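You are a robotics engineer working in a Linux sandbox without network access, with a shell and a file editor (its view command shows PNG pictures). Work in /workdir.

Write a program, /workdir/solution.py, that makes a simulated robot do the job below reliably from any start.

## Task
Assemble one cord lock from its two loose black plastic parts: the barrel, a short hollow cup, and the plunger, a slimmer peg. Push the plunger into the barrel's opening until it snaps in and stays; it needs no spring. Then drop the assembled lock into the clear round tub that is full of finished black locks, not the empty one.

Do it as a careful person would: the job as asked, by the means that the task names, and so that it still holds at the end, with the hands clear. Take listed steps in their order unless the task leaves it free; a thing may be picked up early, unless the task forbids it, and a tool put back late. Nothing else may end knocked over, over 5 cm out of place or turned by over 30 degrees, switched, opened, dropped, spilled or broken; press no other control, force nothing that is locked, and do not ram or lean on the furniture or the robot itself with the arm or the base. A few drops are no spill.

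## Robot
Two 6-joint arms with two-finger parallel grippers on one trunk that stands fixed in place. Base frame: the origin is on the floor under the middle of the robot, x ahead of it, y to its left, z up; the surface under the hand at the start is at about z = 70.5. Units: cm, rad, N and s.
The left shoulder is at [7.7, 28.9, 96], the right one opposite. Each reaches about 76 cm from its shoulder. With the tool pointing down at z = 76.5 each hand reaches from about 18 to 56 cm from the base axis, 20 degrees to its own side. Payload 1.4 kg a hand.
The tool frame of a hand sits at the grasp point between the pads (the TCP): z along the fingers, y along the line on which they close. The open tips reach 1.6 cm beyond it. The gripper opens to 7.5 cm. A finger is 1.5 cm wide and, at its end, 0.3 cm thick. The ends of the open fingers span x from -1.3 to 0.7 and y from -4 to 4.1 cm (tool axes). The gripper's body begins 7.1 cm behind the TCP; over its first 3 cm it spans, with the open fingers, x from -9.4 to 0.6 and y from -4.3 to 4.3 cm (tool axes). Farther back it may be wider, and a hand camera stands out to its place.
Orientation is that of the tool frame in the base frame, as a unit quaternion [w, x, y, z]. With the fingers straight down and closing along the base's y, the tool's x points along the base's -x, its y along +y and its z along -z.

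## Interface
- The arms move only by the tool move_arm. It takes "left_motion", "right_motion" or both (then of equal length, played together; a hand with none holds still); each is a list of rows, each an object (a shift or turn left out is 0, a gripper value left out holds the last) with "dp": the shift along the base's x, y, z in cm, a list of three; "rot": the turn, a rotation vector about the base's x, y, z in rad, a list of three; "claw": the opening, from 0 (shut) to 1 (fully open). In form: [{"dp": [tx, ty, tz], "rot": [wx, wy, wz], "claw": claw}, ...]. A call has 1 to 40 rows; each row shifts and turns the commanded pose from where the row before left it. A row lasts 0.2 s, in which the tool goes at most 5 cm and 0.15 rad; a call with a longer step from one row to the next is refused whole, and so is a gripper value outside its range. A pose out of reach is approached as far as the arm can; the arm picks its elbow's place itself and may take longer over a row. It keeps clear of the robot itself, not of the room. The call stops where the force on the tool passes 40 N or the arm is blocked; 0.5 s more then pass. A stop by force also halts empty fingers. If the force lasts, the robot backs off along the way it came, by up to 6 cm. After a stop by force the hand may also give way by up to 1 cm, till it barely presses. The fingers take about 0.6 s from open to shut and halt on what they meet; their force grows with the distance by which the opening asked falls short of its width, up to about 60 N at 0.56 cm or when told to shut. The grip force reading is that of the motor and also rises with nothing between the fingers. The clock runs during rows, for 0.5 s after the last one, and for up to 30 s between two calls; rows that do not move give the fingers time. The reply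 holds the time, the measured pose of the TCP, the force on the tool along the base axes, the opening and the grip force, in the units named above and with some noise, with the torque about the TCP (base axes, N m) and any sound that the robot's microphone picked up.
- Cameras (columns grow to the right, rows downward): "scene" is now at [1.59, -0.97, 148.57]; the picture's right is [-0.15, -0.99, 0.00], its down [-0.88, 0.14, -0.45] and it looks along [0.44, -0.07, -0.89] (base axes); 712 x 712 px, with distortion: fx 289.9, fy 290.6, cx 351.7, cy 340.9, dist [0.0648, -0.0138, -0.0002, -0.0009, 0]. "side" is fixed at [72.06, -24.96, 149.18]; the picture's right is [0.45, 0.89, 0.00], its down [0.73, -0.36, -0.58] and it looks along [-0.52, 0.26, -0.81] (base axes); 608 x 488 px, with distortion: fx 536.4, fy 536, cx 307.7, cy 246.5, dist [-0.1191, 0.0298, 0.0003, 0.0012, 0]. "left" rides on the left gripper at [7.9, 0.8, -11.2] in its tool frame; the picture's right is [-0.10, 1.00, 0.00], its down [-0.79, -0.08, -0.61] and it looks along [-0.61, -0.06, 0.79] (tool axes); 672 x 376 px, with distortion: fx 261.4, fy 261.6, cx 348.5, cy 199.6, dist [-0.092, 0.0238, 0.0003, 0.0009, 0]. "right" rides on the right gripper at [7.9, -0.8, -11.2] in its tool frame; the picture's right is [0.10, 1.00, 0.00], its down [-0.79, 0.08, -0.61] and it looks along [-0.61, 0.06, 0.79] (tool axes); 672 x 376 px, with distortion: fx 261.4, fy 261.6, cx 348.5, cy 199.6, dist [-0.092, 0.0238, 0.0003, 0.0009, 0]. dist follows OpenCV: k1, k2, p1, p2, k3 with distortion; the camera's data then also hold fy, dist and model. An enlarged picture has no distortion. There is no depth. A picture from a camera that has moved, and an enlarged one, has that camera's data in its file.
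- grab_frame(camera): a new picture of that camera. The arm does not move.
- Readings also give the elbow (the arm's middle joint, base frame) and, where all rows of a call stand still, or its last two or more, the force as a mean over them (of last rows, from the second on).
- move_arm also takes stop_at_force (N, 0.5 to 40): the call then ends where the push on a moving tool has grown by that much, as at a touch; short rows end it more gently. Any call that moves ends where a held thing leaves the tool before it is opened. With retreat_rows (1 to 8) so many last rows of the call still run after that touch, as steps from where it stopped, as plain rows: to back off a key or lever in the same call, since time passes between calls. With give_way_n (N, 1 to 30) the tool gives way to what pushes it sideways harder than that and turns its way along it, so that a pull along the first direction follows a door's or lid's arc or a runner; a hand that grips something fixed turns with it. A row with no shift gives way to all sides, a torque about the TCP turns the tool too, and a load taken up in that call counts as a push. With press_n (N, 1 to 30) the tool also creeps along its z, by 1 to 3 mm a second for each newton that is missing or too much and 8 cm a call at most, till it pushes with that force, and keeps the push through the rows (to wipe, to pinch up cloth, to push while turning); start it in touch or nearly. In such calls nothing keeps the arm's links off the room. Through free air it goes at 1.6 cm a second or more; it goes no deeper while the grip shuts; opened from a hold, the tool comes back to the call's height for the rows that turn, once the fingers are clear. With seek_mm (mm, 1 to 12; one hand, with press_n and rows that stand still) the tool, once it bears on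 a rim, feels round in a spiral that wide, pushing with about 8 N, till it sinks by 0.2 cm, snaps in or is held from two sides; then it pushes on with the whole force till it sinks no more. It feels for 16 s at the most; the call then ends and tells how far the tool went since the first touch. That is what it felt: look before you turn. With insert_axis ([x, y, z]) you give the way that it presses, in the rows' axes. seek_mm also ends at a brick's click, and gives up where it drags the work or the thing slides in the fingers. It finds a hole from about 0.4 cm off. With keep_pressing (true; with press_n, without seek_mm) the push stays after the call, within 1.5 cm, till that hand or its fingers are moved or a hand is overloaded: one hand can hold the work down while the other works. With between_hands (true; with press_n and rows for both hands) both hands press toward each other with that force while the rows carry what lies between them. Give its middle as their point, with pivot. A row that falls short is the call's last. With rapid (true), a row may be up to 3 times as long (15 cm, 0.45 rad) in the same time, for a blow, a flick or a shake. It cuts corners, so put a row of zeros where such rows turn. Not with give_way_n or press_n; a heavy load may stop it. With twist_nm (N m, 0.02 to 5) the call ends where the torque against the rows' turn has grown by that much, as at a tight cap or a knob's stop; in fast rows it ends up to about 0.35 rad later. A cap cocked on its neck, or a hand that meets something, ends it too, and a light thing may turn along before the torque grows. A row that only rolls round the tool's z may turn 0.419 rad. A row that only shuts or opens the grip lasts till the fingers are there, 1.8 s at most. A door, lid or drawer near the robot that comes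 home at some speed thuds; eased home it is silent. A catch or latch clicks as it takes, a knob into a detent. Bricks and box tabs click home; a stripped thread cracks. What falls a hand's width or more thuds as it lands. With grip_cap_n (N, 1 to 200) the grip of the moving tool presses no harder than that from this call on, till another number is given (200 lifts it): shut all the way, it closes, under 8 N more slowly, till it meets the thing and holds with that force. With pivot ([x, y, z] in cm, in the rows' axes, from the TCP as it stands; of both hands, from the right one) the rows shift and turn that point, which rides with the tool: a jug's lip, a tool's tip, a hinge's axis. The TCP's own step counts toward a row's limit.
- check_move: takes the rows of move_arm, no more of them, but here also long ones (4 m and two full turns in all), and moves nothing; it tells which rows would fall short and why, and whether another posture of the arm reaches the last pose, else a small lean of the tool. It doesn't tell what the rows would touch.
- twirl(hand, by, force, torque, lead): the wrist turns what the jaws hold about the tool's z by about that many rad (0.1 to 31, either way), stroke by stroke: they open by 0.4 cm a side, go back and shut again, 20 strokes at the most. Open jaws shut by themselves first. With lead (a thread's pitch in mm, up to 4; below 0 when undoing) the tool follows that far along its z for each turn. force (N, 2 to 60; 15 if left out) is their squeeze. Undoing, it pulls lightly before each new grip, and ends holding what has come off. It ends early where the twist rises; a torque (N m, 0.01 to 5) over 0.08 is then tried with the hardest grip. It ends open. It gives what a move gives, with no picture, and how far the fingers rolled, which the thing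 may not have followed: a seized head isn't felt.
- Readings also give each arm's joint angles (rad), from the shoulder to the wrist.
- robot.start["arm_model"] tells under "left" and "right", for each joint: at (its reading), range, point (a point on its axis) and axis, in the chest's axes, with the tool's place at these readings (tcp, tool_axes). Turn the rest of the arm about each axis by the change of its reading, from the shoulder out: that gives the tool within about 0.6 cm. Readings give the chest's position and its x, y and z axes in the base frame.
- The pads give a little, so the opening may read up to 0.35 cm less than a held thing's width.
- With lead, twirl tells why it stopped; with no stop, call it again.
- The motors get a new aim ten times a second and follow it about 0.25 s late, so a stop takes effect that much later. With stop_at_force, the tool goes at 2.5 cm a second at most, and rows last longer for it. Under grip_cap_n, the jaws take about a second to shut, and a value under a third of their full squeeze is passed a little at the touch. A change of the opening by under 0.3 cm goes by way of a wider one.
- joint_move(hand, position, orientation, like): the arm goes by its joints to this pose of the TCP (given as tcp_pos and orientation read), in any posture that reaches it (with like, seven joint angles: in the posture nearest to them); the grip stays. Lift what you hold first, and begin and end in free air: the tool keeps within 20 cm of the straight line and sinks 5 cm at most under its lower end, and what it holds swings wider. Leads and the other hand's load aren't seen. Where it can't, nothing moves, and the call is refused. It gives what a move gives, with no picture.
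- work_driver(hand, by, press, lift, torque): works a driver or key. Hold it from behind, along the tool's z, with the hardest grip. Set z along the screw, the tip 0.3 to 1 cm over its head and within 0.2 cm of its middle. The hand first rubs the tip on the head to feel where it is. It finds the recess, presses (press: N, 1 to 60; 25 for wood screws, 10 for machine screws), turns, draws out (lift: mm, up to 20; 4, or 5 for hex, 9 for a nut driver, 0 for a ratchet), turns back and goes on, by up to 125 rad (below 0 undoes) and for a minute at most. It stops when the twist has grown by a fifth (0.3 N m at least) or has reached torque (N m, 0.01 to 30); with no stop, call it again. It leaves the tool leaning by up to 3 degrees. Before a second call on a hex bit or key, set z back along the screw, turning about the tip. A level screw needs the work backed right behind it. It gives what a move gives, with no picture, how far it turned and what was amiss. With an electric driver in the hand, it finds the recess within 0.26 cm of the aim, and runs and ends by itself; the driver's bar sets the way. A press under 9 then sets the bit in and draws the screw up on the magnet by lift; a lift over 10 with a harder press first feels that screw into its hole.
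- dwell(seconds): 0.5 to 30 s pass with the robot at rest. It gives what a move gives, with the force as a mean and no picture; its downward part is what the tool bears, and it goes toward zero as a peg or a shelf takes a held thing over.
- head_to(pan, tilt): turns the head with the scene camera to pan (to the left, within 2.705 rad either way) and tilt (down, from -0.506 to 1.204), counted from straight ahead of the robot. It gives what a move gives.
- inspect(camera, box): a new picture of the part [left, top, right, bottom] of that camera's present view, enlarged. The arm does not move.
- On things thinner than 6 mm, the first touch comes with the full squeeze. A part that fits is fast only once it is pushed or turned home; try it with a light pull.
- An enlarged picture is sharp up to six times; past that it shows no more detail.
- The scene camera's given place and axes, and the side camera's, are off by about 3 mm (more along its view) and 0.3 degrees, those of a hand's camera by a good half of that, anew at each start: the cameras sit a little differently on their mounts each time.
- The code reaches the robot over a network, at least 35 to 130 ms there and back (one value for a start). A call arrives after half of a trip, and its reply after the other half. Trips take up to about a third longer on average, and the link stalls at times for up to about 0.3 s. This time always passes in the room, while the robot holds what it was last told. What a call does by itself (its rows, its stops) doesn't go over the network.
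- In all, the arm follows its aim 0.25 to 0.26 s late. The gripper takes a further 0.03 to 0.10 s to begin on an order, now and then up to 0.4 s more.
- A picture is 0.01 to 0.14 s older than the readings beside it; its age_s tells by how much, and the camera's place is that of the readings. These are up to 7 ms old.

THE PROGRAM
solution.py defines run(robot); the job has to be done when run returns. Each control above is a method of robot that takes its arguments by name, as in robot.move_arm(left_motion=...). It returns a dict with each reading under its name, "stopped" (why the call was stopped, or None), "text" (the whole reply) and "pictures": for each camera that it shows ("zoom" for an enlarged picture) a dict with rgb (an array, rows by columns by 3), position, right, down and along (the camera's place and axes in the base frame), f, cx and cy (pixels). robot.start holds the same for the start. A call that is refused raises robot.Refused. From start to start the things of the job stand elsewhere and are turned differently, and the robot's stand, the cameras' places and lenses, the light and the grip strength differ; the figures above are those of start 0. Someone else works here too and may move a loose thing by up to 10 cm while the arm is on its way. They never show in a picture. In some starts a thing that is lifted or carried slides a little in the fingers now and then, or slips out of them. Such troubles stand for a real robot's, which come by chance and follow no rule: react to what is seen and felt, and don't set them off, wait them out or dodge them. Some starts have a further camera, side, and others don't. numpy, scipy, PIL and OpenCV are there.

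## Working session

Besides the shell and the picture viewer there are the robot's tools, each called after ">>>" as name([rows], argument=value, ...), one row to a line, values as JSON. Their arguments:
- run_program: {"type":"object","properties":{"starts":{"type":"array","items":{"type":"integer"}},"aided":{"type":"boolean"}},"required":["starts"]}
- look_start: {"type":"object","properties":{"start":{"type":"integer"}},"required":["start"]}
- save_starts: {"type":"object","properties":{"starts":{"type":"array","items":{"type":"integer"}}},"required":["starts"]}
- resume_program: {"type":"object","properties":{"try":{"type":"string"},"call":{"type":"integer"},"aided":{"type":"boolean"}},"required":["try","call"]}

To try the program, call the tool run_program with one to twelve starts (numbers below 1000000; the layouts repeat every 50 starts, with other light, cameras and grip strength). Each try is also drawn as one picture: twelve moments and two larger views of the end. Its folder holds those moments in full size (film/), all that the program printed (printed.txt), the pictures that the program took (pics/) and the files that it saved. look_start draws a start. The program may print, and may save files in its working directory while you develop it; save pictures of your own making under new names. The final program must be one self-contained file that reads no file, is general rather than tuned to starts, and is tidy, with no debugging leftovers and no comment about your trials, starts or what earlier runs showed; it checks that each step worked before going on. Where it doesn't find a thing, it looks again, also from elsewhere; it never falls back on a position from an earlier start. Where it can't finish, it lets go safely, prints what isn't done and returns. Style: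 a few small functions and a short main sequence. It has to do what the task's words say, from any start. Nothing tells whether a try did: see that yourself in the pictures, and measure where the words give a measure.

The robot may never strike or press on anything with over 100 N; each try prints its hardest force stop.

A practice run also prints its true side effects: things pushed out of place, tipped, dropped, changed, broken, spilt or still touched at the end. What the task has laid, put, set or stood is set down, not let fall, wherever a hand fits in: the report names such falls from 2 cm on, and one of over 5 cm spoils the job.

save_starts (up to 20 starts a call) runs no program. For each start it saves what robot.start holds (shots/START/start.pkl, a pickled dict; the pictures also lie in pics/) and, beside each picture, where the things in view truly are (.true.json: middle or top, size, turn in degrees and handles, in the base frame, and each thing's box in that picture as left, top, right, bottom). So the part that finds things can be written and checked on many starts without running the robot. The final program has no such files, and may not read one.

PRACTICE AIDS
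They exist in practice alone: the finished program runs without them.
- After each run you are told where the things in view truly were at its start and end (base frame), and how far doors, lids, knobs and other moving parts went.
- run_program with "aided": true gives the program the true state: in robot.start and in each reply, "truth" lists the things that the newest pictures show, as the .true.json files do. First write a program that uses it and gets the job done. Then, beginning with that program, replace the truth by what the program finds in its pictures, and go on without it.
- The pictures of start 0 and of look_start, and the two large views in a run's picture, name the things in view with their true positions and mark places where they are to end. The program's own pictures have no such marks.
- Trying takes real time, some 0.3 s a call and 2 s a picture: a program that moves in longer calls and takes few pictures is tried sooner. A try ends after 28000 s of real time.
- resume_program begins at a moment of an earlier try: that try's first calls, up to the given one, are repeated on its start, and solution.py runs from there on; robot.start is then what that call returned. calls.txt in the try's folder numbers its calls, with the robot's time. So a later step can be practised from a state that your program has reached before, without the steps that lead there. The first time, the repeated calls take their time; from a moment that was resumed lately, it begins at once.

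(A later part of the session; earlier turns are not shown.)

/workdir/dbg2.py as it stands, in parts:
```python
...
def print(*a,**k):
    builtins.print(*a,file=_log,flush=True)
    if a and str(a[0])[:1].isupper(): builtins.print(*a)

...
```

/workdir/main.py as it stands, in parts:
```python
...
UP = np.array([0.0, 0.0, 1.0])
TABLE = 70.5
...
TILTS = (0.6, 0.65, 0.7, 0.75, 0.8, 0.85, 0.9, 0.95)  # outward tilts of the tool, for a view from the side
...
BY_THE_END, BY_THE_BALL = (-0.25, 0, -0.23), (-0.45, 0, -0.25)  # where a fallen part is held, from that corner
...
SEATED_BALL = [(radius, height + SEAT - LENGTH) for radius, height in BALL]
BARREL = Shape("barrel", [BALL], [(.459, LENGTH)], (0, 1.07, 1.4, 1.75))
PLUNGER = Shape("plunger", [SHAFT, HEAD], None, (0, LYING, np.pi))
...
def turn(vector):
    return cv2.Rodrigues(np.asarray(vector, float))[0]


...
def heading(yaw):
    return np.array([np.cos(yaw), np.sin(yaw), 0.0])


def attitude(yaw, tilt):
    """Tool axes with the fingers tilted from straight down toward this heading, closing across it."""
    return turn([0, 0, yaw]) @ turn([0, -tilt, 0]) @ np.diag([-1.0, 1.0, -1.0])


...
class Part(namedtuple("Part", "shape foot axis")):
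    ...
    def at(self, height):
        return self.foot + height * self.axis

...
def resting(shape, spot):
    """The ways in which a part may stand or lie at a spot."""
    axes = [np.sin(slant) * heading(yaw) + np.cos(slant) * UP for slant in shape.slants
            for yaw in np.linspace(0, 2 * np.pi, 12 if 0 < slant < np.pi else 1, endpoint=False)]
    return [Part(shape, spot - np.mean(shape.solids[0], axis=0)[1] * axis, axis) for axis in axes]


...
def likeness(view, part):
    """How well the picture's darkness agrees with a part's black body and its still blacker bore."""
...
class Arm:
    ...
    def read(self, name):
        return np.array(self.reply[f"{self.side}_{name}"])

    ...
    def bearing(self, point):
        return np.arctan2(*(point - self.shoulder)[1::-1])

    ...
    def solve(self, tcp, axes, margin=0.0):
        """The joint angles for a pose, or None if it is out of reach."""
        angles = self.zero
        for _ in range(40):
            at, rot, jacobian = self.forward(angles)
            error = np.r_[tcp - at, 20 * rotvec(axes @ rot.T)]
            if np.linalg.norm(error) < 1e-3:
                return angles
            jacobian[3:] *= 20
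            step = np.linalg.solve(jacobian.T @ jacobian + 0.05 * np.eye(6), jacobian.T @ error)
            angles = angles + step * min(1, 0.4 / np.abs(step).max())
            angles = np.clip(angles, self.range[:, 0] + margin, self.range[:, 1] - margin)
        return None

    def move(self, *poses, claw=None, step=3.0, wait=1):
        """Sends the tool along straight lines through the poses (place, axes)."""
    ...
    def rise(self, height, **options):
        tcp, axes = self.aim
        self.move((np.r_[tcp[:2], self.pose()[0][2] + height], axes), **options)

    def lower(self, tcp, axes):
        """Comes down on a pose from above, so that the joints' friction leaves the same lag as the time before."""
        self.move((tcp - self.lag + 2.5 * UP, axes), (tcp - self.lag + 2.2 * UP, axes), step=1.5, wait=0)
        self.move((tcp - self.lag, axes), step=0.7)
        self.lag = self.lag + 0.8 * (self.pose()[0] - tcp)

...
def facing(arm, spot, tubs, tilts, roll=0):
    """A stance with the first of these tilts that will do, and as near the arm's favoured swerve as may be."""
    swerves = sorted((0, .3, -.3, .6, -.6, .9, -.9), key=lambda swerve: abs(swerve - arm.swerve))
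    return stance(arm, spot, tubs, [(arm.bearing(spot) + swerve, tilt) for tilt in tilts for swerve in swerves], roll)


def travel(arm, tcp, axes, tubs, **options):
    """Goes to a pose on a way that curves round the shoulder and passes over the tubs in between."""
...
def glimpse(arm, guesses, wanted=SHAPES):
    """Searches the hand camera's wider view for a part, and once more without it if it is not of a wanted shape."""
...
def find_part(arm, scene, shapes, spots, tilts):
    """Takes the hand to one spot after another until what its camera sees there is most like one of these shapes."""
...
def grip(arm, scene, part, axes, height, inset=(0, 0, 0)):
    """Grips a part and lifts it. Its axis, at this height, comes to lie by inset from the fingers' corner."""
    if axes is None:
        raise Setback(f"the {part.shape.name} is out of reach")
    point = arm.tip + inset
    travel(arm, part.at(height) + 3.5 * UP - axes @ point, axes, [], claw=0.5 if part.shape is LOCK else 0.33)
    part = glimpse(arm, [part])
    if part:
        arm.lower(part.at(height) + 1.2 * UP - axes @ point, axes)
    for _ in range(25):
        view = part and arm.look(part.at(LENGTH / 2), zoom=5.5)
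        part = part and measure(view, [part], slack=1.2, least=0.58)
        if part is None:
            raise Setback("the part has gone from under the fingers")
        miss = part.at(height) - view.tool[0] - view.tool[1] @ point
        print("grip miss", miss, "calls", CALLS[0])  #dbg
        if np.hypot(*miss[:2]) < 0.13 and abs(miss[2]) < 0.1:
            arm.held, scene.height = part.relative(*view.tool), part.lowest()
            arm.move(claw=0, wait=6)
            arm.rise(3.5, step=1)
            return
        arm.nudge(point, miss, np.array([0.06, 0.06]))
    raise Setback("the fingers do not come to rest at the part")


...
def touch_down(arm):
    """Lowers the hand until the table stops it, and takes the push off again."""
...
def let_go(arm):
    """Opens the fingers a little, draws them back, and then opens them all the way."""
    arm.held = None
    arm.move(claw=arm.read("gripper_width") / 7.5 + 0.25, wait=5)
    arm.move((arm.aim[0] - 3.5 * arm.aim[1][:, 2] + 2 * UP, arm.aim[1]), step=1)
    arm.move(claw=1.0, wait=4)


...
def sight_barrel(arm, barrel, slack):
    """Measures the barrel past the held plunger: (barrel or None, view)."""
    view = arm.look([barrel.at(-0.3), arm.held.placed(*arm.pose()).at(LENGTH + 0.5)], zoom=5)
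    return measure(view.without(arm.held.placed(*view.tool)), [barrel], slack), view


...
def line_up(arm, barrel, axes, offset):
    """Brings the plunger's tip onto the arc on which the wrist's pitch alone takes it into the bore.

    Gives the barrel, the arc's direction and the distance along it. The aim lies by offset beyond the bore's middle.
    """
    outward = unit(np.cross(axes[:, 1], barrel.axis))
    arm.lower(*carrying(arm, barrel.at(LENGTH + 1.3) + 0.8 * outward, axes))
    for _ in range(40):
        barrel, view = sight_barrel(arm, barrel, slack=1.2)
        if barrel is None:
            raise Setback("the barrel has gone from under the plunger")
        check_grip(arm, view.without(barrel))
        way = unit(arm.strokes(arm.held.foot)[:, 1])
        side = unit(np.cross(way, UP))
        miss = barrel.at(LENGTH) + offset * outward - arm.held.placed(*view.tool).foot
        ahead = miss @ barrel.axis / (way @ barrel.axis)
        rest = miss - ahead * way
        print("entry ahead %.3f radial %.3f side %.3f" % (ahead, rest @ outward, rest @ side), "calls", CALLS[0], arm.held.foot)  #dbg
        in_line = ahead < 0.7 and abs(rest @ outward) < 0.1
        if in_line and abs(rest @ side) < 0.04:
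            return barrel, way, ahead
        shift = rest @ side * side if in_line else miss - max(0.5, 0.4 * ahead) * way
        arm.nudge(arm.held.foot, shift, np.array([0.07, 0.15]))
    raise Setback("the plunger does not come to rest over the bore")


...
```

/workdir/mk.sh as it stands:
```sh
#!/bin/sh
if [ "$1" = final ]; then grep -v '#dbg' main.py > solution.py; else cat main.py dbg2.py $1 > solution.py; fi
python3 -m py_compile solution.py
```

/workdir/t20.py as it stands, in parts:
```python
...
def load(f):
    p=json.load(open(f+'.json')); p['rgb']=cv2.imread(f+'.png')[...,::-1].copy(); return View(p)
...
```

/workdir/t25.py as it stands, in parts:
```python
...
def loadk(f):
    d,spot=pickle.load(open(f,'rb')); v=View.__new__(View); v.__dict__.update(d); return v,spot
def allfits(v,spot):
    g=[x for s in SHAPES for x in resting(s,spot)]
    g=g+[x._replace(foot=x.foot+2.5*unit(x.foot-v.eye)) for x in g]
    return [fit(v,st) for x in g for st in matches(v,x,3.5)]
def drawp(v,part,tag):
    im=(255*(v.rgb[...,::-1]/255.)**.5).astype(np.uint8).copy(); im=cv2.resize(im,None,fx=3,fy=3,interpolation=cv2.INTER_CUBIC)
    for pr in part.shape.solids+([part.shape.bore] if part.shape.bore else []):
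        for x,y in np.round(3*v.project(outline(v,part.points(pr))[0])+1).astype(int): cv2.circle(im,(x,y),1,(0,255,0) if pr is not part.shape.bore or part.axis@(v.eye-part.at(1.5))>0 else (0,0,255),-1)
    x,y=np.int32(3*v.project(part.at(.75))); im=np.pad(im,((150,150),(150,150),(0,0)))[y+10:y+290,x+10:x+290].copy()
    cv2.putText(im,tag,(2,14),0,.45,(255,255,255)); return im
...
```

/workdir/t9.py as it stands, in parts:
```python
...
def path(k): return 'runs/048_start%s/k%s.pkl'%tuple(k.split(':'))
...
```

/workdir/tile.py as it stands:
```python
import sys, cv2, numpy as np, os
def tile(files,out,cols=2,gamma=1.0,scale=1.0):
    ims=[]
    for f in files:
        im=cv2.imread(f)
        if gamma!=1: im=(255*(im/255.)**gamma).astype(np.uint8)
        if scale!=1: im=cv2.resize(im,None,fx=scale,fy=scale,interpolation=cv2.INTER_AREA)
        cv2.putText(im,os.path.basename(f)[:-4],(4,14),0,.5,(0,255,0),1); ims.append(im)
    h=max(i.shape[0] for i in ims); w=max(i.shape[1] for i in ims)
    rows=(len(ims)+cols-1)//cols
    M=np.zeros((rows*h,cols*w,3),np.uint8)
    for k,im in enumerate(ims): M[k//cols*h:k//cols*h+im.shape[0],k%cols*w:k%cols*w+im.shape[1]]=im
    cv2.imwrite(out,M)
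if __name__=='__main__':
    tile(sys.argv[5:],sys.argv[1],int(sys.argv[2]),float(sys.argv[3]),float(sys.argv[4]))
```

```bash
cd /workdir && cat > seq.py <<'E'
import glob,sys
for f in sorted(glob.glob('runs/%s_start*/log.txt'%sys.argv[1])):
    out=[]
    for l in open(f).read().splitlines():
        p=l.split()
        if l.startswith('lean'): out.append('| L%.2f'%float(p[1]))
        elif l.startswith('depth'): out.append('%s(%s)'%(p[1][:4],p[3][:5]))
        elif l.startswith('pressed'): out.append('P%s%s'%(p[1],'+' if 'True' in l else '-'))
        elif l.startswith('MISS'): out.append('MISS')
        elif l.lower().startswith('heard'): out.append(p[1])
        elif l.startswith('Trying'): out.append('<%s>'%l[14:])
        elif l.startswith(('Done','Not done')): out.append(l[:8])
    print(f.split('/')[1],' '.join(out))
E
python3 seq.py 068; cd runs/068_start96; python3 ../../tile.py /workdir/v/a.png 3 0.7 1 d009_m.jpg d011_m.jpg d013_m.jpg d015_m.jpg d017_m.jpg d019_m.jpg d021_m.jpg d023_m.jpg;  sed -n 14,50p log.txt | cut -c1-140
```

```text
068_start7001 | L0.13 0.47(-0.04) 0.58(-0.08) 0.60(-0.09) snap P4+ 0.69(-0.08) Done: th
068_start7020 | L0.30 0.07(-0.10) 0.69(-0.46) 0.62(-0.38) snap P6+ 0.70(-0.04) Done: th
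068_start7025 | L0.29 0.59(-0.18) 0.62(-0.29) snap P4+ 0.70(-0.12) Done: th
068_start7046 | L0.30 0.34(-0.28) 0.57(-0.43) 0.52(-0.04) snap P7+ 0.70(-0.15) Done: th
068_start7096 | L0.30 0.64(-0.18) 0.58(-0.15) snap P6+ 0.68(-0.06) Done: th
068_start96 | L0.30 0.67(-0.23) 0.57(-0.15) snap P7+ 0.71(-0.19) Done: th
 m7 0.26 barrel [59.43 -2.35 67.71] [-0.1 -0.3 57.3] score 0.259 
 m8 0.99 barrel [62.2  14.42 70.65] [-0.8 -0.1 57.3] score 1.078 margin 0.104
lean 0.3
 m9 0.96 barrel [61.77 14.44 70.91] [-2.1  0.1 57.3] score 1.012 
 m10 1.00 plunger [62.8  14.04 73.23] [-17.    4.7  54.5] score 1.155 
 held [1.47 0.15 2.33] [-0.53 -0.   -0.85] width 0.94 h 0.96
entry ahead 1.356 radial -0.015 side 0.094 calls 16 [1.47 0.15 2.33]
 m11 0.99 barrel [61.89 14.35 71.04] [-2.   0.4 57.3] score 1.076 
 m12 1.00 plunger [61.89 14.35 72.49] [-15.    4.4  55.1] score 1.157 
 held [1.47 0.15 2.33] [-0.53  0.   -0.85] width 0.94 h 0.96
entry ahead -0.086 radial -0.055 side -0.002 calls 28 [1.47 0.15 2.33]
 m13 0.95 barrel [61.27 14.6  71.05] [-2.1  0.6 57.3] score 1.053 
depth 0.672 far -0.236 aside 0.034 share 0.68 angle 11.9 [ 0.03  0.   -0.05]
 m15 0.91 barrel [60.61 14.7  70.67] [-2.3  0.2 57.3] score 1.048 
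depth 0.572 far -0.155 aside 0.014 share 0.70 angle 1.1 [ 0.06  0.   -0.1 ]
heard snap 67.0
pressed 7 [ 1.5 -1.1  5.5] True
 m17 1.00 barrel [60.96 14.69 73.94] [-2.1  0.5 57.3] score 1.098 
depth 0.711 far -0.198 aside -0.006 share 0.65 angle 0.5 [ 0.11  0.01 -0.16]
heap 1.0 872 [15.51 39.07] 159.9375
release [ 32.6  -14.51  77.5 ] 71.03432300922758
Settle 3.59
Settle 2.07
Settle 2.42
Settle 3.26
Settle 7.76
Settle 3.51
Settle 3.18
Settle 0.97
Settle 2.89
Settle 1.58
Settle 1.19
Settle 0.86
Settle 1.65
Settle 1.11
Settle 0.75
Done: the lock is in the tub of finished locks.[ WARN:0@0.035] global loadsave.cpp:275 findDecoder imread_('d019_m.jpg'): can't open/read file: check file path/integrity
Traceback (most recent call last):
  File "/workdir/runs/068_start96/../../tile.py", line 15, in <module>
    tile(sys.argv[5:],sys.argv[1],int(sys.argv[2]),float(sys.argv[3]),float(sys.argv[4]))
    ~~~~^^^^^^^^^^^^^^^^^^^^^^^^^^^^^^^^^^^^^^^^^^^^^^^^^^^^^^^^^^^^^^^^^^^^^^^^^^^^^^^^^
  File "/workdir/runs/068_start96/../../tile.py", line 6, in tile
    if gamma!=1: im=(255*(im/255.)**gamma).astype(np.uint8)
                          ~~^~~~~
TypeError: unsupported operand type(s) for /: 'NoneType' and 'float'
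```

View /workdir/v/a.png

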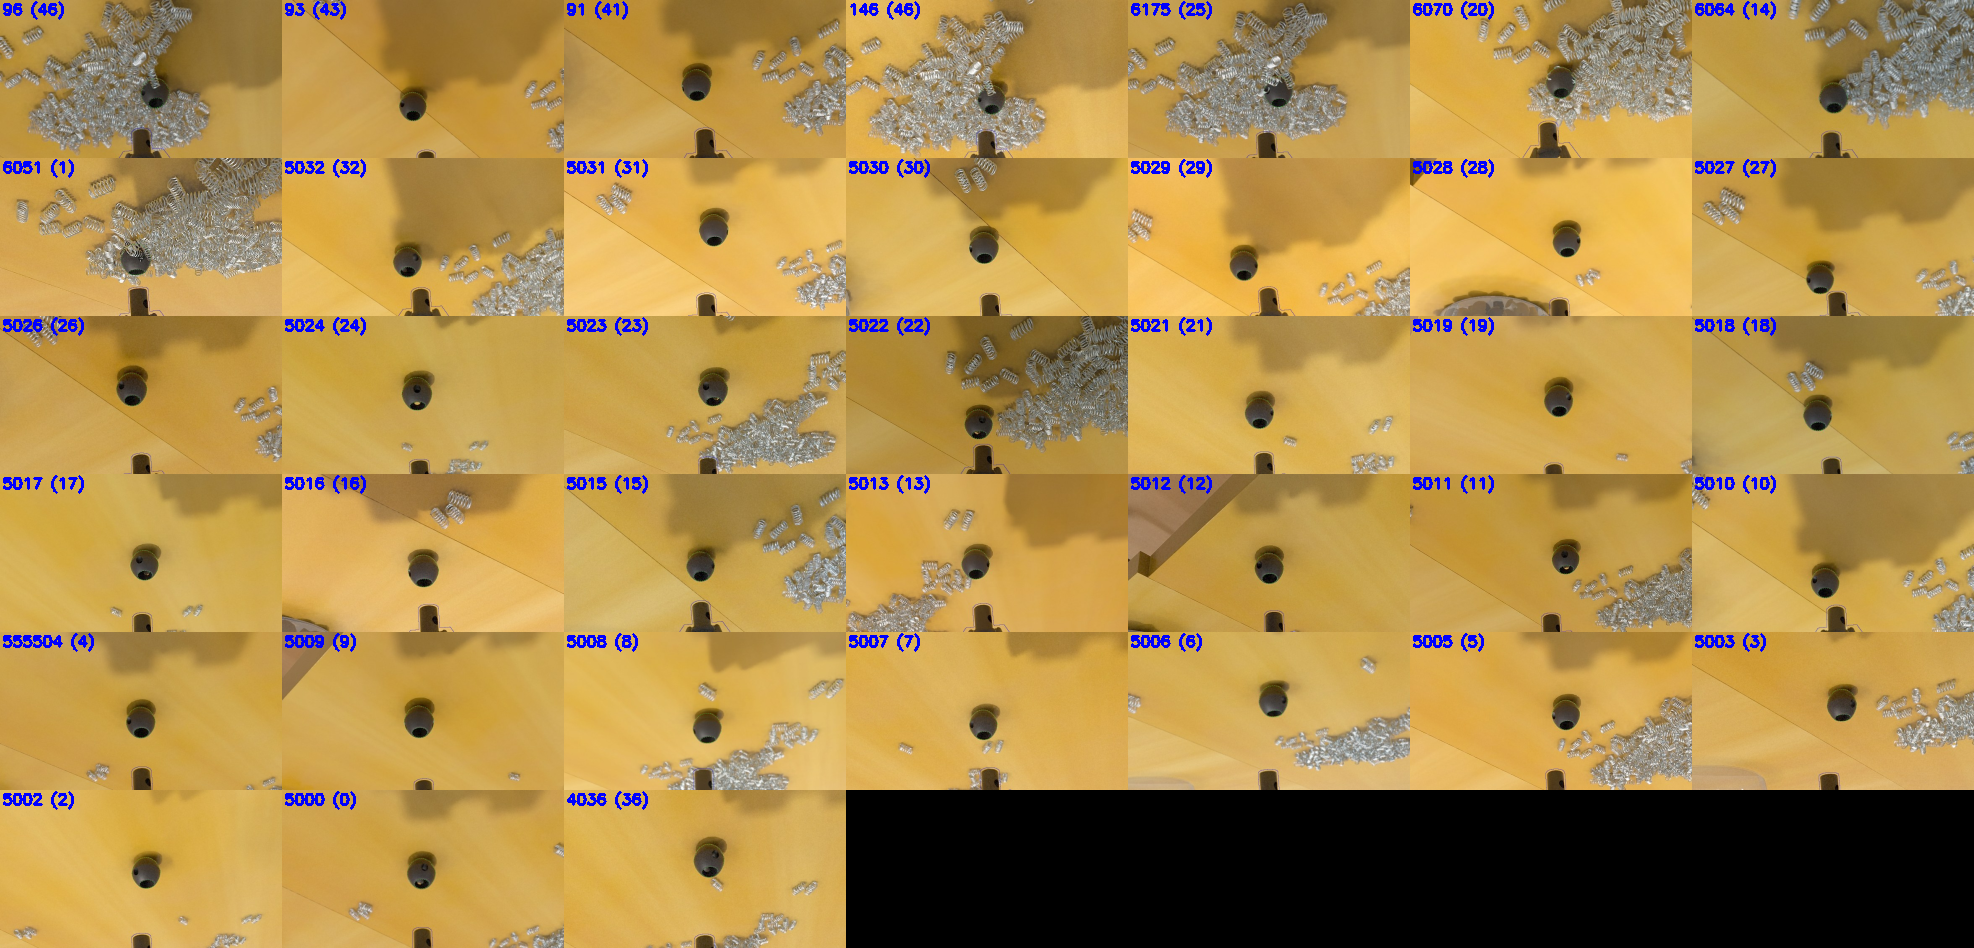

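```bash
cd /workdir && for s in 7020 7096; do grep -E "entry|grip miss" runs/068_start$s/log.txt | cut -c1-80; echo; done; python3 - <<'E'
import json,glob,numpy as np,re,os,cv2
ims=[]
for f in sorted(glob.glob('runs/068_start*/log.txt')):
    L=open(f).read().splitlines(); s=f.split('start')[1].split('/')[0]
    E=[i for i,l in enumerate(L) if l.startswith('entry')]
    D=[i for i,l in enumerate(L) if l.startswith('depth')]
    for i in (E[0]-3,E[-1]-3,D[0]-1,D[-1]-1):
        n=int(L[i].split()[0][1:]); im=cv2.imread(os.path.dirname(f)+'/d%03d_m.jpg'%n)[:,146:526].copy(); im=cv2.resize(im,(300,297),interpolation=cv2.INTER_AREA); cv2.putText(im,'%s m%d'%(s,n),(2,14),0,.5,(255,0,0),2); ims.append(im)
cv2.imwrite('v/b.png',np.hstack([np.vstack(ims[i:i+4]) for i in range(0,len(ims),4)]))
E
```

```text
grip miss [-0.46  0.09 -1.52] calls 7
grip miss [ 0.1  -0.09  0.4 ] calls 14
grip miss [ 0.2  -0.08  0.18] calls 27
grip miss [0.07 0.07 0.03] calls 29
entry ahead 0.842 radial -0.296 side -0.265 calls 34 [ 1.2  -0.31  2.33]
entry ahead 0.284 radial -0.270 side -0.104 calls 47 [ 1.21 -0.31  2.33]
entry ahead 0.693 radial 0.071 side -0.099 calls 49 [ 1.21 -0.31  2.32]
entry ahead 0.752 radial 0.091 side -0.039 calls 50 [ 1.22 -0.31  2.32]
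entry ahead 0.764 radial 0.107 side -0.038 calls 51 [ 1.22 -0.31  2.32]
entry ahead 0.287 radial 0.142 side 0.065 calls 68 [ 1.23 -0.31  2.3 ]
entry ahead 0.293 radial -0.122 side 0.039 calls 70 [ 1.22 -0.31  2.31]
entry ahead 0.479 radial -0.016 side 0.083 calls 86 [ 1.22 -0.31  2.32]
entry ahead 0.492 radial -0.009 side 0.041 calls 87 [ 1.22 -0.31  2.32]
entry ahead 0.503 radial 0.014 side 0.040 calls 88 [ 1.22 -0.31  2.32]
entry ahead 0.424 radial 0.006 side 0.047 calls 89 [ 1.22 -0.31  2.32]
entry ahead 0.432 radial -0.001 side 0.044 calls 90 [ 1.22 -0.31  2.32]
entry ahead 0.439 radial 0.005 side 0.041 calls 91 [ 1.22 -0.31  2.32]
entry ahead 0.449 radial 0.022 side 0.040 calls 92 [ 1.22 -0.31  2.32]
entry ahead 0.459 radial 0.063 side -0.082 calls 93 [ 1.22 -0.31  2.31]
entry ahead 0.466 radial 0.068 side -0.060 calls 94 [ 1.22 -0.31  2.31]
entry ahead 0.487 radial 0.061 side -0.056 calls 96 [ 1.22 -0.31  2.32]
entry ahead 0.487 radial 0.035 side -0.055 calls 97 [ 1.22 -0.31  2.32]
entry ahead 0.505 radial 0.046 side -0.052 calls 98 [ 1.22 -0.31  2.32]
entry ahead 0.533 radial 0.096 side 0.044 calls 99 [ 1.22 -0.31  2.31]
entry ahead 0.541 radial 0.097 side 0.046 calls 100 [ 1.22 -0.31  2.31]
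entry ahead 0.538 radial 0.049 side 0.046 calls 101 [ 1.22 -0.31  2.32]
entry ahead 0.475 radial 0.085 side 0.039 calls 102 [ 1.22 -0.31  2.32]

grip miss [-0.63  0.25 -1.38] calls 7
grip miss [-0.1   0.01 -0.11] calls 9
grip miss [ 0.15 -0.12  0.53] calls 11
grip miss [ 0.27 -0.11  0.25] calls 19
grip miss [-0.07  0.18 -0.16] calls 27
grip miss [ 0.09  0.07 -0.08] calls 30
entry ahead 1.171 radial -0.652 side -0.276 calls 35 [1.22 0.1  2.62]
entry ahead 0.010 radial -1.379 side -0.053 calls 42 [1.23 0.11 2.59]
entry ahead 0.833 radial 0.323 side -0.021 calls 47 [1.23 0.11 2.59]
entry ahead 0.838 radial 0.231 side 0.012 calls 62 [1.24 0.11 2.59]
entry ahead 0.050 radial -0.211 side 0.022 calls 65 [1.23 0.11 2.59]
entry ahead 0.277 radial -0.191 side 0.035 calls 71 [1.22 0.11 2.6 ]
entry ahead 0.311 radial -0.108 side 0.047 calls 82 [1.22 0.11 2.61]
entry ahead 0.562 radial 0.113 side 0.001 calls 86 [1.25 0.11 2.57]
entry ahead 0.677 radial 0.038 side 0.032 calls 95 [1.24 0.1  2.59]
```

View /workdir/v/b.png

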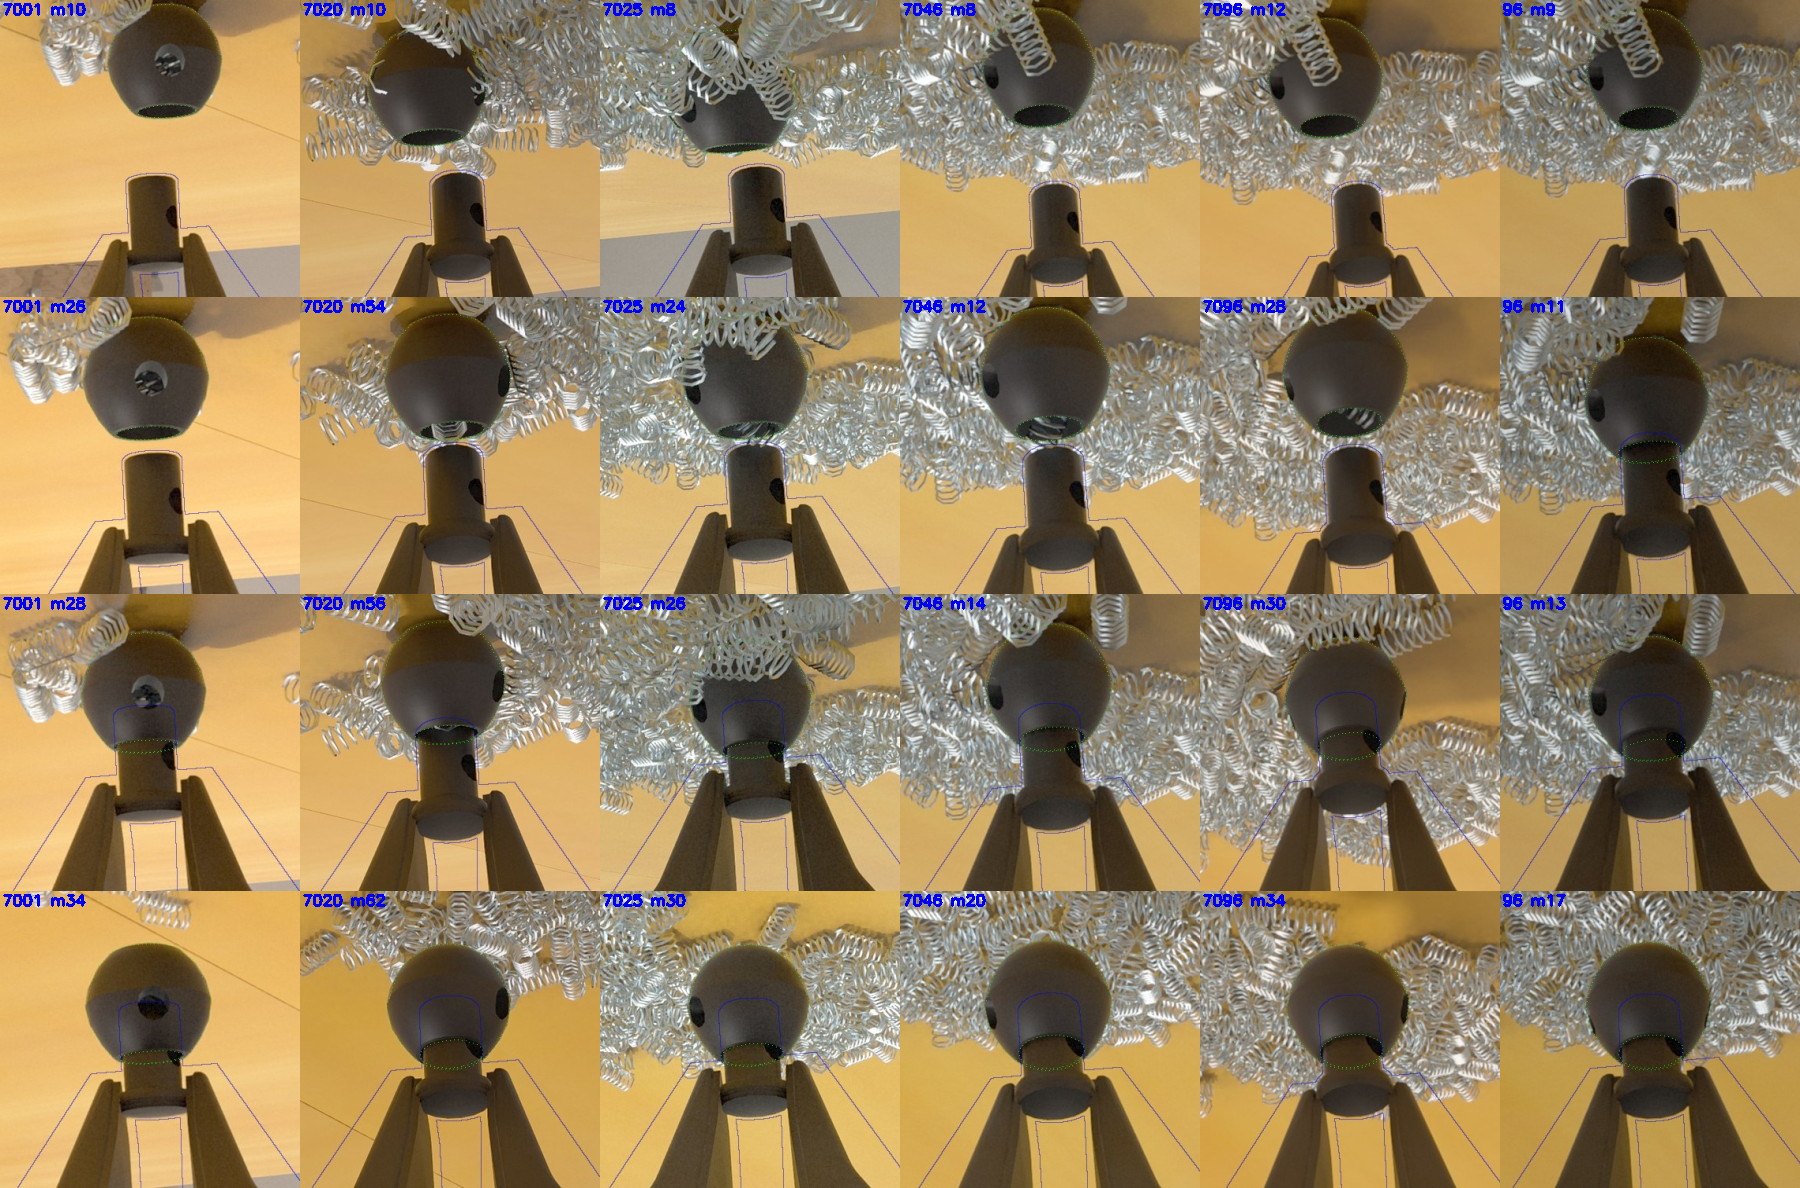

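```bash
cd /workdir && python3 - <<'E'
s=open('main.py').read()
s=s.replace("(0, 1.07, 1.4, 1.75))","(0, 1.07, 1.4, 1.75, 2.07, np.pi))")
s=s.replace('''    part = glimpse(arm, [part])
    if part:
        arm.lower''','''    part = glimpse(arm, resting(BARREL, part.at(height)) if part.shape is BARREL else [part])
    if part:
        arm.lower''')
s=s.replace('''    for _ in range(40):
        barrel, view = sight_barrel(arm, barrel, slack=1.2)''','''    for tolerance in np.linspace(0.04, 0.08, 40):
        barrel, view = sight_barrel(arm, barrel, slack=1.2)''')
s=s.replace("if in_line and abs(rest @ side) < 0.04:","if in_line and abs(rest @ side) < tolerance:")
open('main.py','w').write(s)
E
grep -v '#dbg' main.py > clean.py && cat > t27.py <<'E'
from t25 import *
F=['053_start2021/k031','055_start4023/k044','055_start4030/k023']+['065_start96/k%03d'%n for n in (26,30,43,45,58,60,68,70,81,83)]
F+=[f[5:-4] for s in ('062_start6175','062_start6051','062_start6125','062_start6001','062_start6075','068_start7025','068_start7020','068_start7046') for f in sorted(glob.glob('runs/%s/k*.pkl'%s))[-1:]]
ims=[]
for f in F:
    v,spot=loadk('runs/'+f+'.pkl'); fits=allfits(v,spot)
    sc=[(likeness(v,p)+.15*s+.06*p.axis[2],p) for s,p in fits if s>.7]
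    if not sc: print(f,'none'); continue
    b,p=max(sc,key=lambda x:x[0]); o=max([s for s,q in sc if q.shape.name!=p.shape.name or q.axis@p.axis<.85]+[0])
    print(f,p.shape.name,np.degrees(p.axis).round(),'%.3f %.3f'%(b,b-o)); ims.append(drawp(v,p,'%s %.3f'%(f[-9:],b-o)))
while len(ims)%7: ims.append(ims[0]*0)
cv2.imwrite('v/c.png',np.vstack([np.hstack(ims[i:i+7]) for i in range(0,len(ims),7)]))
E
time python3 t27.py
```

```text
053_start2021/k031 barrel [-37.  33.  28.] 1.035 0.081
055_start4023/k044 barrel [-52.  24.   6.] 1.033 0.061
055_start4030/k023 barrel [-41.  29.  28.] 1.084 0.078
065_start96/k026 barrel [-47.  16.  28.] 1.045 0.045
065_start96/k030 barrel [-46.  19.  28.] 1.032 0.017
065_start96/k043 barrel [50.  3. 27.] 1.001 0.011
065_start96/k045 barrel [ 21. -46.  27.] 1.017 0.012
065_start96/k058 barrel [ -2. -50.  27.] 0.992 0.008
065_start96/k060 barrel [ -2. -50.  28.] 1.003 0.021
065_start96/k068 barrel [50. -2. 27.] 1.045 0.015
065_start96/k070 barrel [50. -0. 28.] 1.041 0.010
065_start96/k081 barrel [ 46. -20.  27.] 1.020 0.004
065_start96/k083 barrel [50. -5. 28.] 1.029 0.024
062_start6175/k007 barrel [-1.  0. 57.] 1.058 0.103
062_start6051/k007 barrel [-2. -0. 57.] 1.035 0.076
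062_start6125/k012 barrel [-1.  0. 57.] 1.064 0.097
062_start6001/k007 barrel [-2. -1. 57.] 1.025 0.060
062_start6075/k007 barrel [-1.  1. 57.] 1.060 0.098
068_start7025/k007 barrel [-1.  0. 57.] 1.055 0.101
068_start7020/k009 barrel [-1.  0. 57.] 1.053 0.089
068_start7046/k007 barrel [-2. -0. 57.] 1.089 0.120
real	1m8.662s
user	1m9.061s
sys	0m0.553s
```

View /workdir/v/c.png

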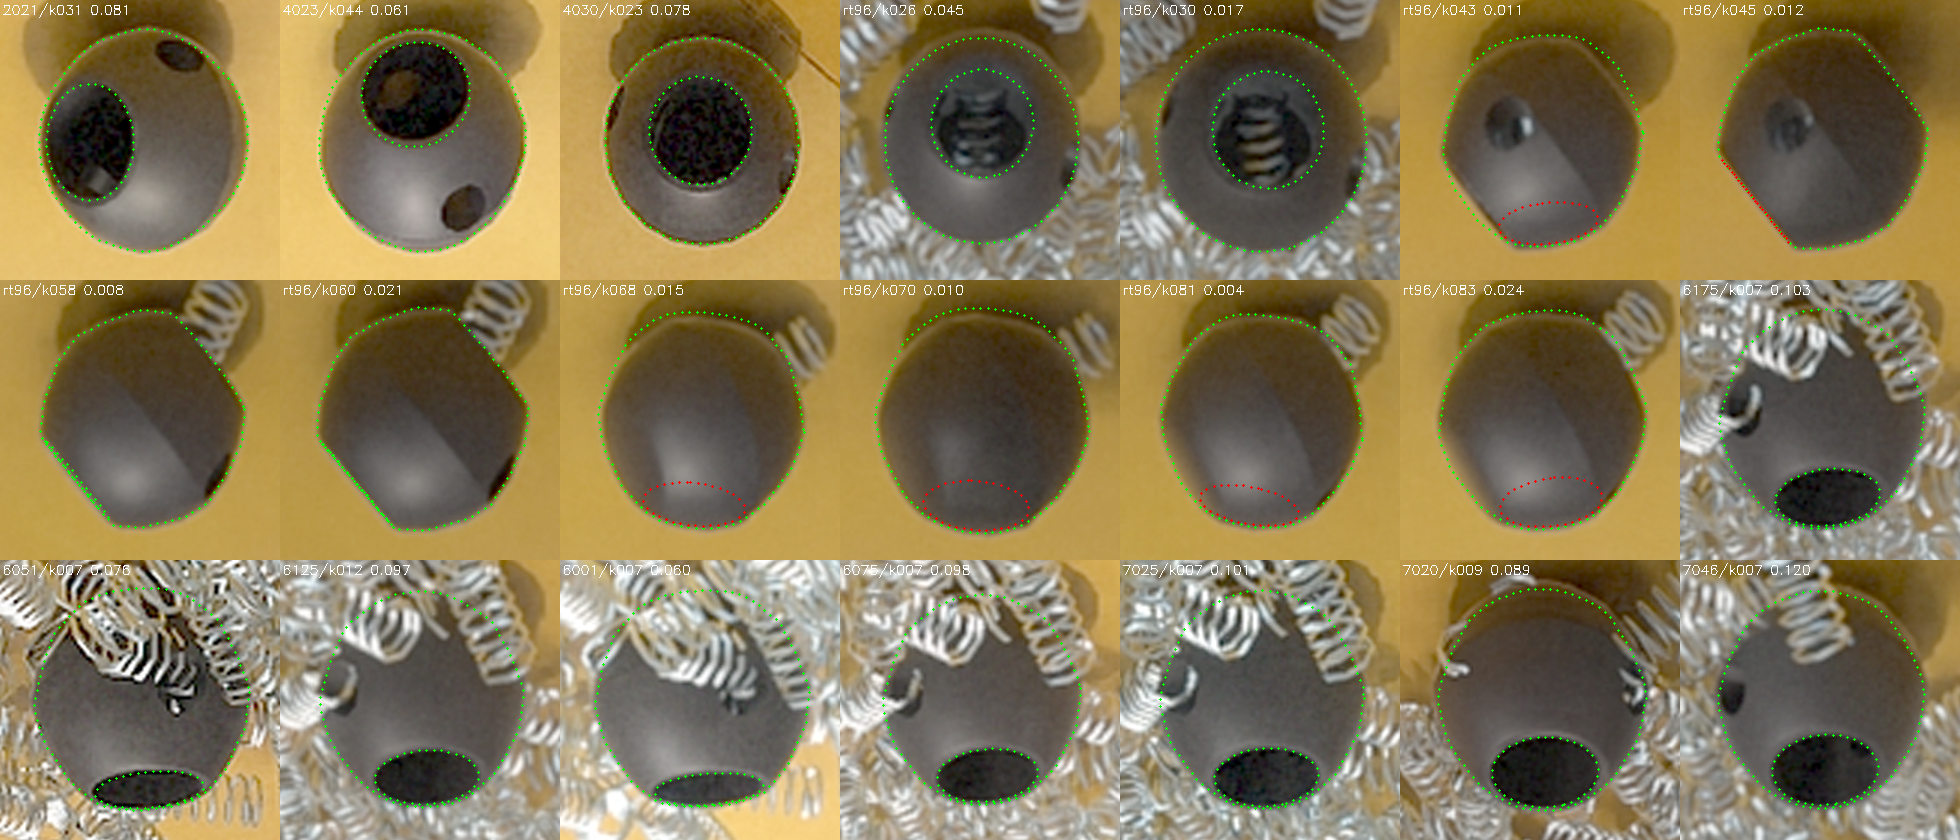

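```bash
cd /workdir && sed -i 's/least=0.58/least=0.45/' main.py && cat > e_k.py <<'E'
import json,fcntl
with open('/workdir/todo.json','r+') as _f:
    fcntl.flock(_f,fcntl.LOCK_EX); _t=json.load(_f); FAULT=[_t.pop(0)]; _f.seek(0); _f.truncate(); json.dump(_t,_f)
print('FAULT',FAULT)
_enter=enter
def enter(arm,barrel,axes,offset):
    if FAULT:
        ang,up=FAULT.pop()
        # pick the barrel up on the entered plunger's tip by a sideways drag
        b=_enter(arm,barrel,axes,offset)
        d=heading(arm.bearing(barrel.foot)+ang)
        arm.move((arm.aim[0]+1.6*d+up*UP,arm.aim[1]),step=3); arm.rise(2)
        return None
    return _enter(arm,barrel,axes,offset)
_survey=survey
def survey(arm,scene,lookout=None):
    _survey(arm,scene,lookout)
    t=arm.robot.grab_frame(camera='scene').get('truth',[])
    print('Truth',[(x['name'][5:],x['centre'],x.get('tilt'),x.get('yaw')) for x in t if x['name'] in('lock barrel','lock plunger')])
E
echo '[[1.57,1.0],[-1.57,1.0],[0,1.2],[3.14,1.2],[0.8,1.0],[-2.3,1.0]]' > todo.json; ./mk.sh e_k.py
```

```text
(no output)
```

>>> run_program(starts=[7105,7107,7110,7117,7119,7126], aided=true)

```text
start 7105: the program ran to its end; ended at 126 s after 104 calls; force stops 0; side effects: none; picture: runs/069_start7105/film.png
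truly, at the start (base frame, cm): lock barrel middle [47.0, 4.2, 71.2], turned -146.0 degrees; tub of cord locks middle [31.4, -17.3, 73.8], turned 167.0 degrees; empty clear tub middle [56.2, -20.5, 73.8], turned -90.0 degrees; lock plunger middle [54.5, -5.0, 71.2], turned -90.0 degrees; bag of springs middle [35.4, -45.2, 71.7]
truly, at the end (base frame, cm): lock barrel middle [26.8, -15.5, 74.5], turned 34.0 degrees; tub of cord locks middle [31.4, -17.3, 73.8], turned 167.0 degrees; bag of springs middle [35.4, -45.2, 71.7]; tally count key middle [40.6, -67.7, 72.6], slid to -0.0 (shut 0.0, open 0.2); tally counter middle [42.0, -68.5, 71.5], turned -90.0 degrees; lock plunger middle [26.8, -16.0, 73.8], turned -19.0 degrees; kitchen scale tare button middle [56.9, -44.0, 72.4], slid to -0.0 (shut 0.0, open 0.2)
truly, parts that move: tally count key slides from 0 (shut) to 2 (open) mm: -0 at the start, -0 to -0 on the way, -0 at the end; tally reset key slides from 0 (shut) to 2 (open) mm: -0 at the start, -0 to -0 on the way, -0 at the end; kitchen scale tare button slides from 0 (shut) to 2 (open) mm: -0 at the start, -0 to -0 on the way, -0 at the end; lock spring coils slides from 0 (shut) to 7 (open) mm: 0 at the start, 0 to 0 on the way, 0 at the end
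FAULT [[0, 1.2]]
Truth [('barrel', [47.0, 4.2, 71.2], 0, -146.0)]
MISS 0.06
Settle 0.46
Truth [('barrel', [26.8, -15.5, 74.5], 145, 34.0), ('plunger', [26.8, -16.0, 73.8], 145, -19.0)]
Done: the lock is in the tub of finished locks.

start 7107: the program ran to its end; ended at 143 s after 108 calls; force stops 0; side effects: none; picture: runs/069_start7107/film.png
truly, at the start (base frame, cm): lock barrel middle [46.5, 16.9, 71.2], turned -141.0 degrees; tub of cord locks middle [38.7, -21.6, 73.8], turned 93.0 degrees; lock plunger middle [59.5, -5.0, 71.2], turned -90.0 degrees; empty clear tub middle [61.2, -20.5, 73.8], turned -90.0 degrees; bag of springs middle [40.4, -45.2, 71.7]
truly, at the end (base frame, cm): lock barrel middle [38.2, -17.5, 74.2], turned 154.0 degrees; tub of cord locks middle [38.7, -21.6, 73.8], turned 93.0 degrees; bag of springs middle [40.4, -45.2, 71.7]; tally count key middle [45.6, -67.7, 72.6], slid to -0.0 (shut 0.0, open 0.2); tally counter middle [47.0, -68.5, 71.5], turned -90.0 degrees; lock plunger middle [38.2, -16.7, 74.6], turned -169.0 degrees
truly, parts that move: tally count key slides from 0 (shut) to 2 (open) mm: -0 at the start, -0 to -0 on the way, -0 at the end; tally reset key slides from 0 (shut) to 2 (open) mm: -0 at the start, -0 to -0 on the way, -0 at the end; kitchen scale tare button slides from 0 (shut) to 2 (open) mm: -0 at the start, -0 to -0 on the way, -0 at the end; lock spring coils slides from 0 (shut) to 7 (open) mm: 0 at the start, 0 to 0 on the way, 0 at the end
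FAULT [[3.14, 1.2]]
Truth [('barrel', [46.5, 16.9, 71.2], 0, -141.0)]
MISS 0.06
Settle 1.03
Settle 0.23
Truth [('barrel', [38.2, -17.5, 74.2], 61, 154.0), ('plunger', [38.2, -16.7, 74.6], 61, -169.0)]
Done: the lock is in the tub of finished locks.

start 7110: the program ran to its end; ended at 149 s after 141 calls; force stops 0; side effects: none; picture: runs/069_start7110/film.png
truly, at the start (base frame, cm): lock barrel middle [46.5, 2.6, 71.2], turned -172.0 degrees; tub of cord locks middle [37.2, -10.6, 73.8], turned -151.0 degrees; lock plunger middle [54.5, 0.0, 71.2], turned -90.0 degrees; bag of springs middle [35.4, -40.2, 71.7]; empty clear tub middle [56.2, -15.5, 73.8], turned -90.0 degrees; kitchen scale tare button middle [56.9, -39.0, 72.4], slid to -0.0 (shut 0.0, open 0.2)
truly, at the end (base frame, cm): lock barrel middle [36.2, -6.5, 75.0], turned 176.0 degrees; tub of cord locks middle [37.2, -10.6, 73.8], turned -151.0 degrees; bag of springs middle [35.4, -40.2, 71.7]; tally count key middle [40.6, -62.7, 72.6], slid to -0.0 (shut 0.0, open 0.2); tally counter middle [42.0, -63.5, 71.5], turned -90.0 degrees
truly, parts that move: kitchen scale tare button slides from 0 (shut) to 2 (open) mm: -0 at the start, -0 to -0 on the way, -0 at the end; tally count key slides from 0 (shut) to 2 (open) mm: -0 at the start, -0 to -0 on the way, -0 at the end; tally reset key slides from 0 (shut) to 2 (open) mm: -0 at the start, -0 to -0 on the way, -0 at the end; lock spring coils slides from 0 (shut) to 7 (open) mm: 0 at the start, 0 to 0 on the way, 0 at the end
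FAULT [[-2.3, 1.0]]
Truth [('barrel', [46.5, 2.6, 71.2], 0, -172.0)]
MISS 0.06
Settle 0.47
Truth [('barrel', [36.2, -6.5, 75.0], 77, 176.0)]
Done: the lock is in the tub of finished locks.

start 7117: the program ran to its end; ended at 125 s after 106 calls; force stops 0; side effects: none; picture: runs/069_start7117/film.png
truly, at the start (base frame, cm): lock barrel middle [42.4, 20.0, 71.2], turned 0.0 degrees; tub of cord locks middle [45.8, -20.7, 73.8], turned -176.0 degrees; empty clear tub middle [61.2, -15.5, 73.8], turned -90.0 degrees; lock plunger middle [59.5, 0.0, 71.2], turned -90.0 degrees; bag of springs middle [40.4, -40.2, 71.7]
truly, at the end (base frame, cm): lock barrel middle [44.8, -18.3, 75.3], turned -86.0 degrees; tub of cord locks middle [45.8, -20.7, 73.8], turned -176.0 degrees; bag of springs middle [40.4, -40.2, 71.7]; tally count key middle [45.6, -62.7, 72.6], slid to -0.0 (shut 0.0, open 0.2); tally counter middle [47.0, -63.5, 71.5], turned -90.0 degrees; lock plunger middle [44.2, -18.4, 76.0], turned -169.0 degrees
truly, parts that move: tally count key slides from 0 (shut) to 2 (open) mm: -0 at the start, -0 to -0 on the way, -0 at the end; tally reset key slides from 0 (shut) to 2 (open) mm: -0 at the start, -0 to -0 on the way, -0 at the end; lock spring coils slides from 0 (shut) to 7 (open) mm: 0 at the start, 0 to 0 on the way, 0 at the end; kitchen scale tare button slides from 0 (shut) to 2 (open) mm: -0 at the start, -0 to -0 on the way, -0 at the end
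FAULT [[1.57, 1.0]]
Truth [('barrel', [42.4, 20.0, 71.2], 0, 0.0)]
MISS 0.06
Settle 0.41
Truth [('barrel', [44.8, -18.3, 75.3], 39, -86.0), ('plunger', [44.2, -18.4, 76.0], 39, -169.0)]
Done: the lock is in the tub of finished locks.

start 7119: the program ran to its end; ended at 142 s after 121 calls; force stops 0; side effects: none; picture: runs/069_start7119/film.png
truly, at the start (base frame, cm): lock barrel middle [33.2, 17.6, 71.2], turned -94.0 degrees; tub of cord locks middle [31.6, -13.7, 73.8], turned -136.0 degrees; lock plunger middle [54.5, 0.0, 71.2], turned -90.0 degrees; empty clear tub middle [56.2, -15.5, 73.8], turned -90.0 degrees; bag of springs middle [35.4, -40.2, 71.7]
truly, at the end (base frame, cm): lock barrel middle [30.7, -11.3, 75.3], turned -141.0 degrees; tub of cord locks middle [31.6, -13.7, 73.8], turned -136.0 degrees; bag of springs middle [35.4, -40.2, 71.7]; tally count key middle [40.6, -62.7, 72.6], slid to -0.0 (shut 0.0, open 0.2); tally counter middle [42.0, -63.5, 71.5], turned -90.0 degrees; kitchen scale tare button middle [56.9, -39.0, 72.4], slid to -0.0 (shut 0.0, open 0.2)
truly, parts that move: tally count key slides from 0 (shut) to 2 (open) mm: -0 at the start, -0 to -0 on the way, -0 at the end; tally reset key slides from 0 (shut) to 2 (open) mm: -0 at the start, -0 to -0 on the way, -0 at the end; kitchen scale tare button slides from 0 (shut) to 2 (open) mm: -0 at the start, -0 to -0 on the way, -0 at the end; lock spring coils slides from 0 (shut) to 7 (open) mm: 0 at the start, 0 to 0 on the way, 0 at the end
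FAULT [[-1.57, 1.0]]
Truth [('barrel', [33.2, 17.6, 71.2], 0, -94.0)]
MISS 0.06
Settle 0.48
Truth [('barrel', [30.7, -11.3, 75.3], 57, -141.0)]
Done: the lock is in the tub of finished locks.

start 7126: the program ran to its end; ended at 128 s after 103 calls; force stops 0; side effects: none; picture: runs/069_start7126/film.png
truly, at the start (base frame, cm): lock barrel middle [48.7, 2.5, 71.2], turned -176.0 degrees; tub of cord locks middle [37.8, -9.2, 73.8], turned -106.0 degrees; lock plunger middle [59.5, 0.0, 71.2], turned -90.0 degrees; bag of springs middle [40.4, -40.2, 71.7]; empty clear tub middle [61.2, -15.5, 73.8], turned -90.0 degrees
truly, at the end (base frame, cm): lock barrel middle [35.7, -7.6, 75.3], turned 107.0 degrees; tub of cord locks middle [37.8, -9.2, 73.8], turned -106.0 degrees; bag of springs middle [40.4, -40.2, 71.7]; tally count key middle [45.6, -62.7, 72.6], slid to -0.0 (shut 0.0, open 0.2); tally counter middle [47.0, -63.5, 71.5], turned -90.0 degrees
truly, parts that move: tally count key slides from 0 (shut) to 2 (open) mm: -0 at the start, -0 to -0 on the way, -0 at the end; tally reset key slides from 0 (shut) to 2 (open) mm: -0 at the start, -0 to -0 on the way, -0 at the end; kitchen scale tare button slides from 0 (shut) to 2 (open) mm: -0 at the start, -0 to -0 on the way, -0 at the end; lock spring coils slides from 0 (shut) to 7 (open) mm: 0 at the start, 0 to 0 on the way, 0 at the end
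FAULT [[0.8, 1.0]]
Truth [('barrel', [48.7, 2.5, 71.2], 0, -176.0)]
MISS 0.06
Settle 0.61
Truth [('barrel', [35.7, -7.6, 75.3], 49, 107.0)]
Done: the lock is in the tub of finished locks.
```

```bash
cd /workdir && cat > e_k.py <<'E'
import json,fcntl
with open('/workdir/todo.json','r+') as _f:
    fcntl.flock(_f,fcntl.LOCK_EX); _t=json.load(_f); FAULT=[_t.pop(0)]; _f.seek(0); _f.truncate(); json.dump(_t,_f)
print('FAULT',FAULT)
_survey=survey
def survey(arm,scene,lookout=None):
    _survey(arm,scene,lookout)
    if FAULT:
        yaw,tilt,roll=FAULT.pop()
        b=find_part(arm,scene,[BARREL],scene.wide,TILTS[4:])
        grip(arm,scene,b,facing(arm,b.foot,scene.tubs,TILTS[4:]),.75,BY_THE_BALL)
        spot=np.array([44,16,TABLE+1]); axes=attitude(arm.bearing(spot)+yaw,tilt)@turn([0,0,roll])
        arm.rise(4); travel(arm,spot+4.5*UP-axes@arm.tip,axes,scene.tubs); touch_down(arm); let_go(arm)
        _survey(arm,scene,lookout)
    t=arm.robot.grab_frame(camera='scene').get('truth',[])
    print('Truth',[(x['name'][5:],x['centre'],x.get('tilt')) for x in t if x['name'] in('lock barrel',)])
def print(*a,**k):
    builtins.print(*a,file=_log,flush=True)
    if a and str(a[0])[:3] in ('Tru','Try','Don','Not','FAU'): builtins.print(*a)
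E
echo '[[0,-0.6,0],[1.3,-0.6,0],[-1.0,-0.6,0],[0,0.8,1.5],[0,0.8,-1.5],[0.5,0.8,2.6]]' > todo.json; ./mk.sh e_k.py
```

```text
(no output)
```

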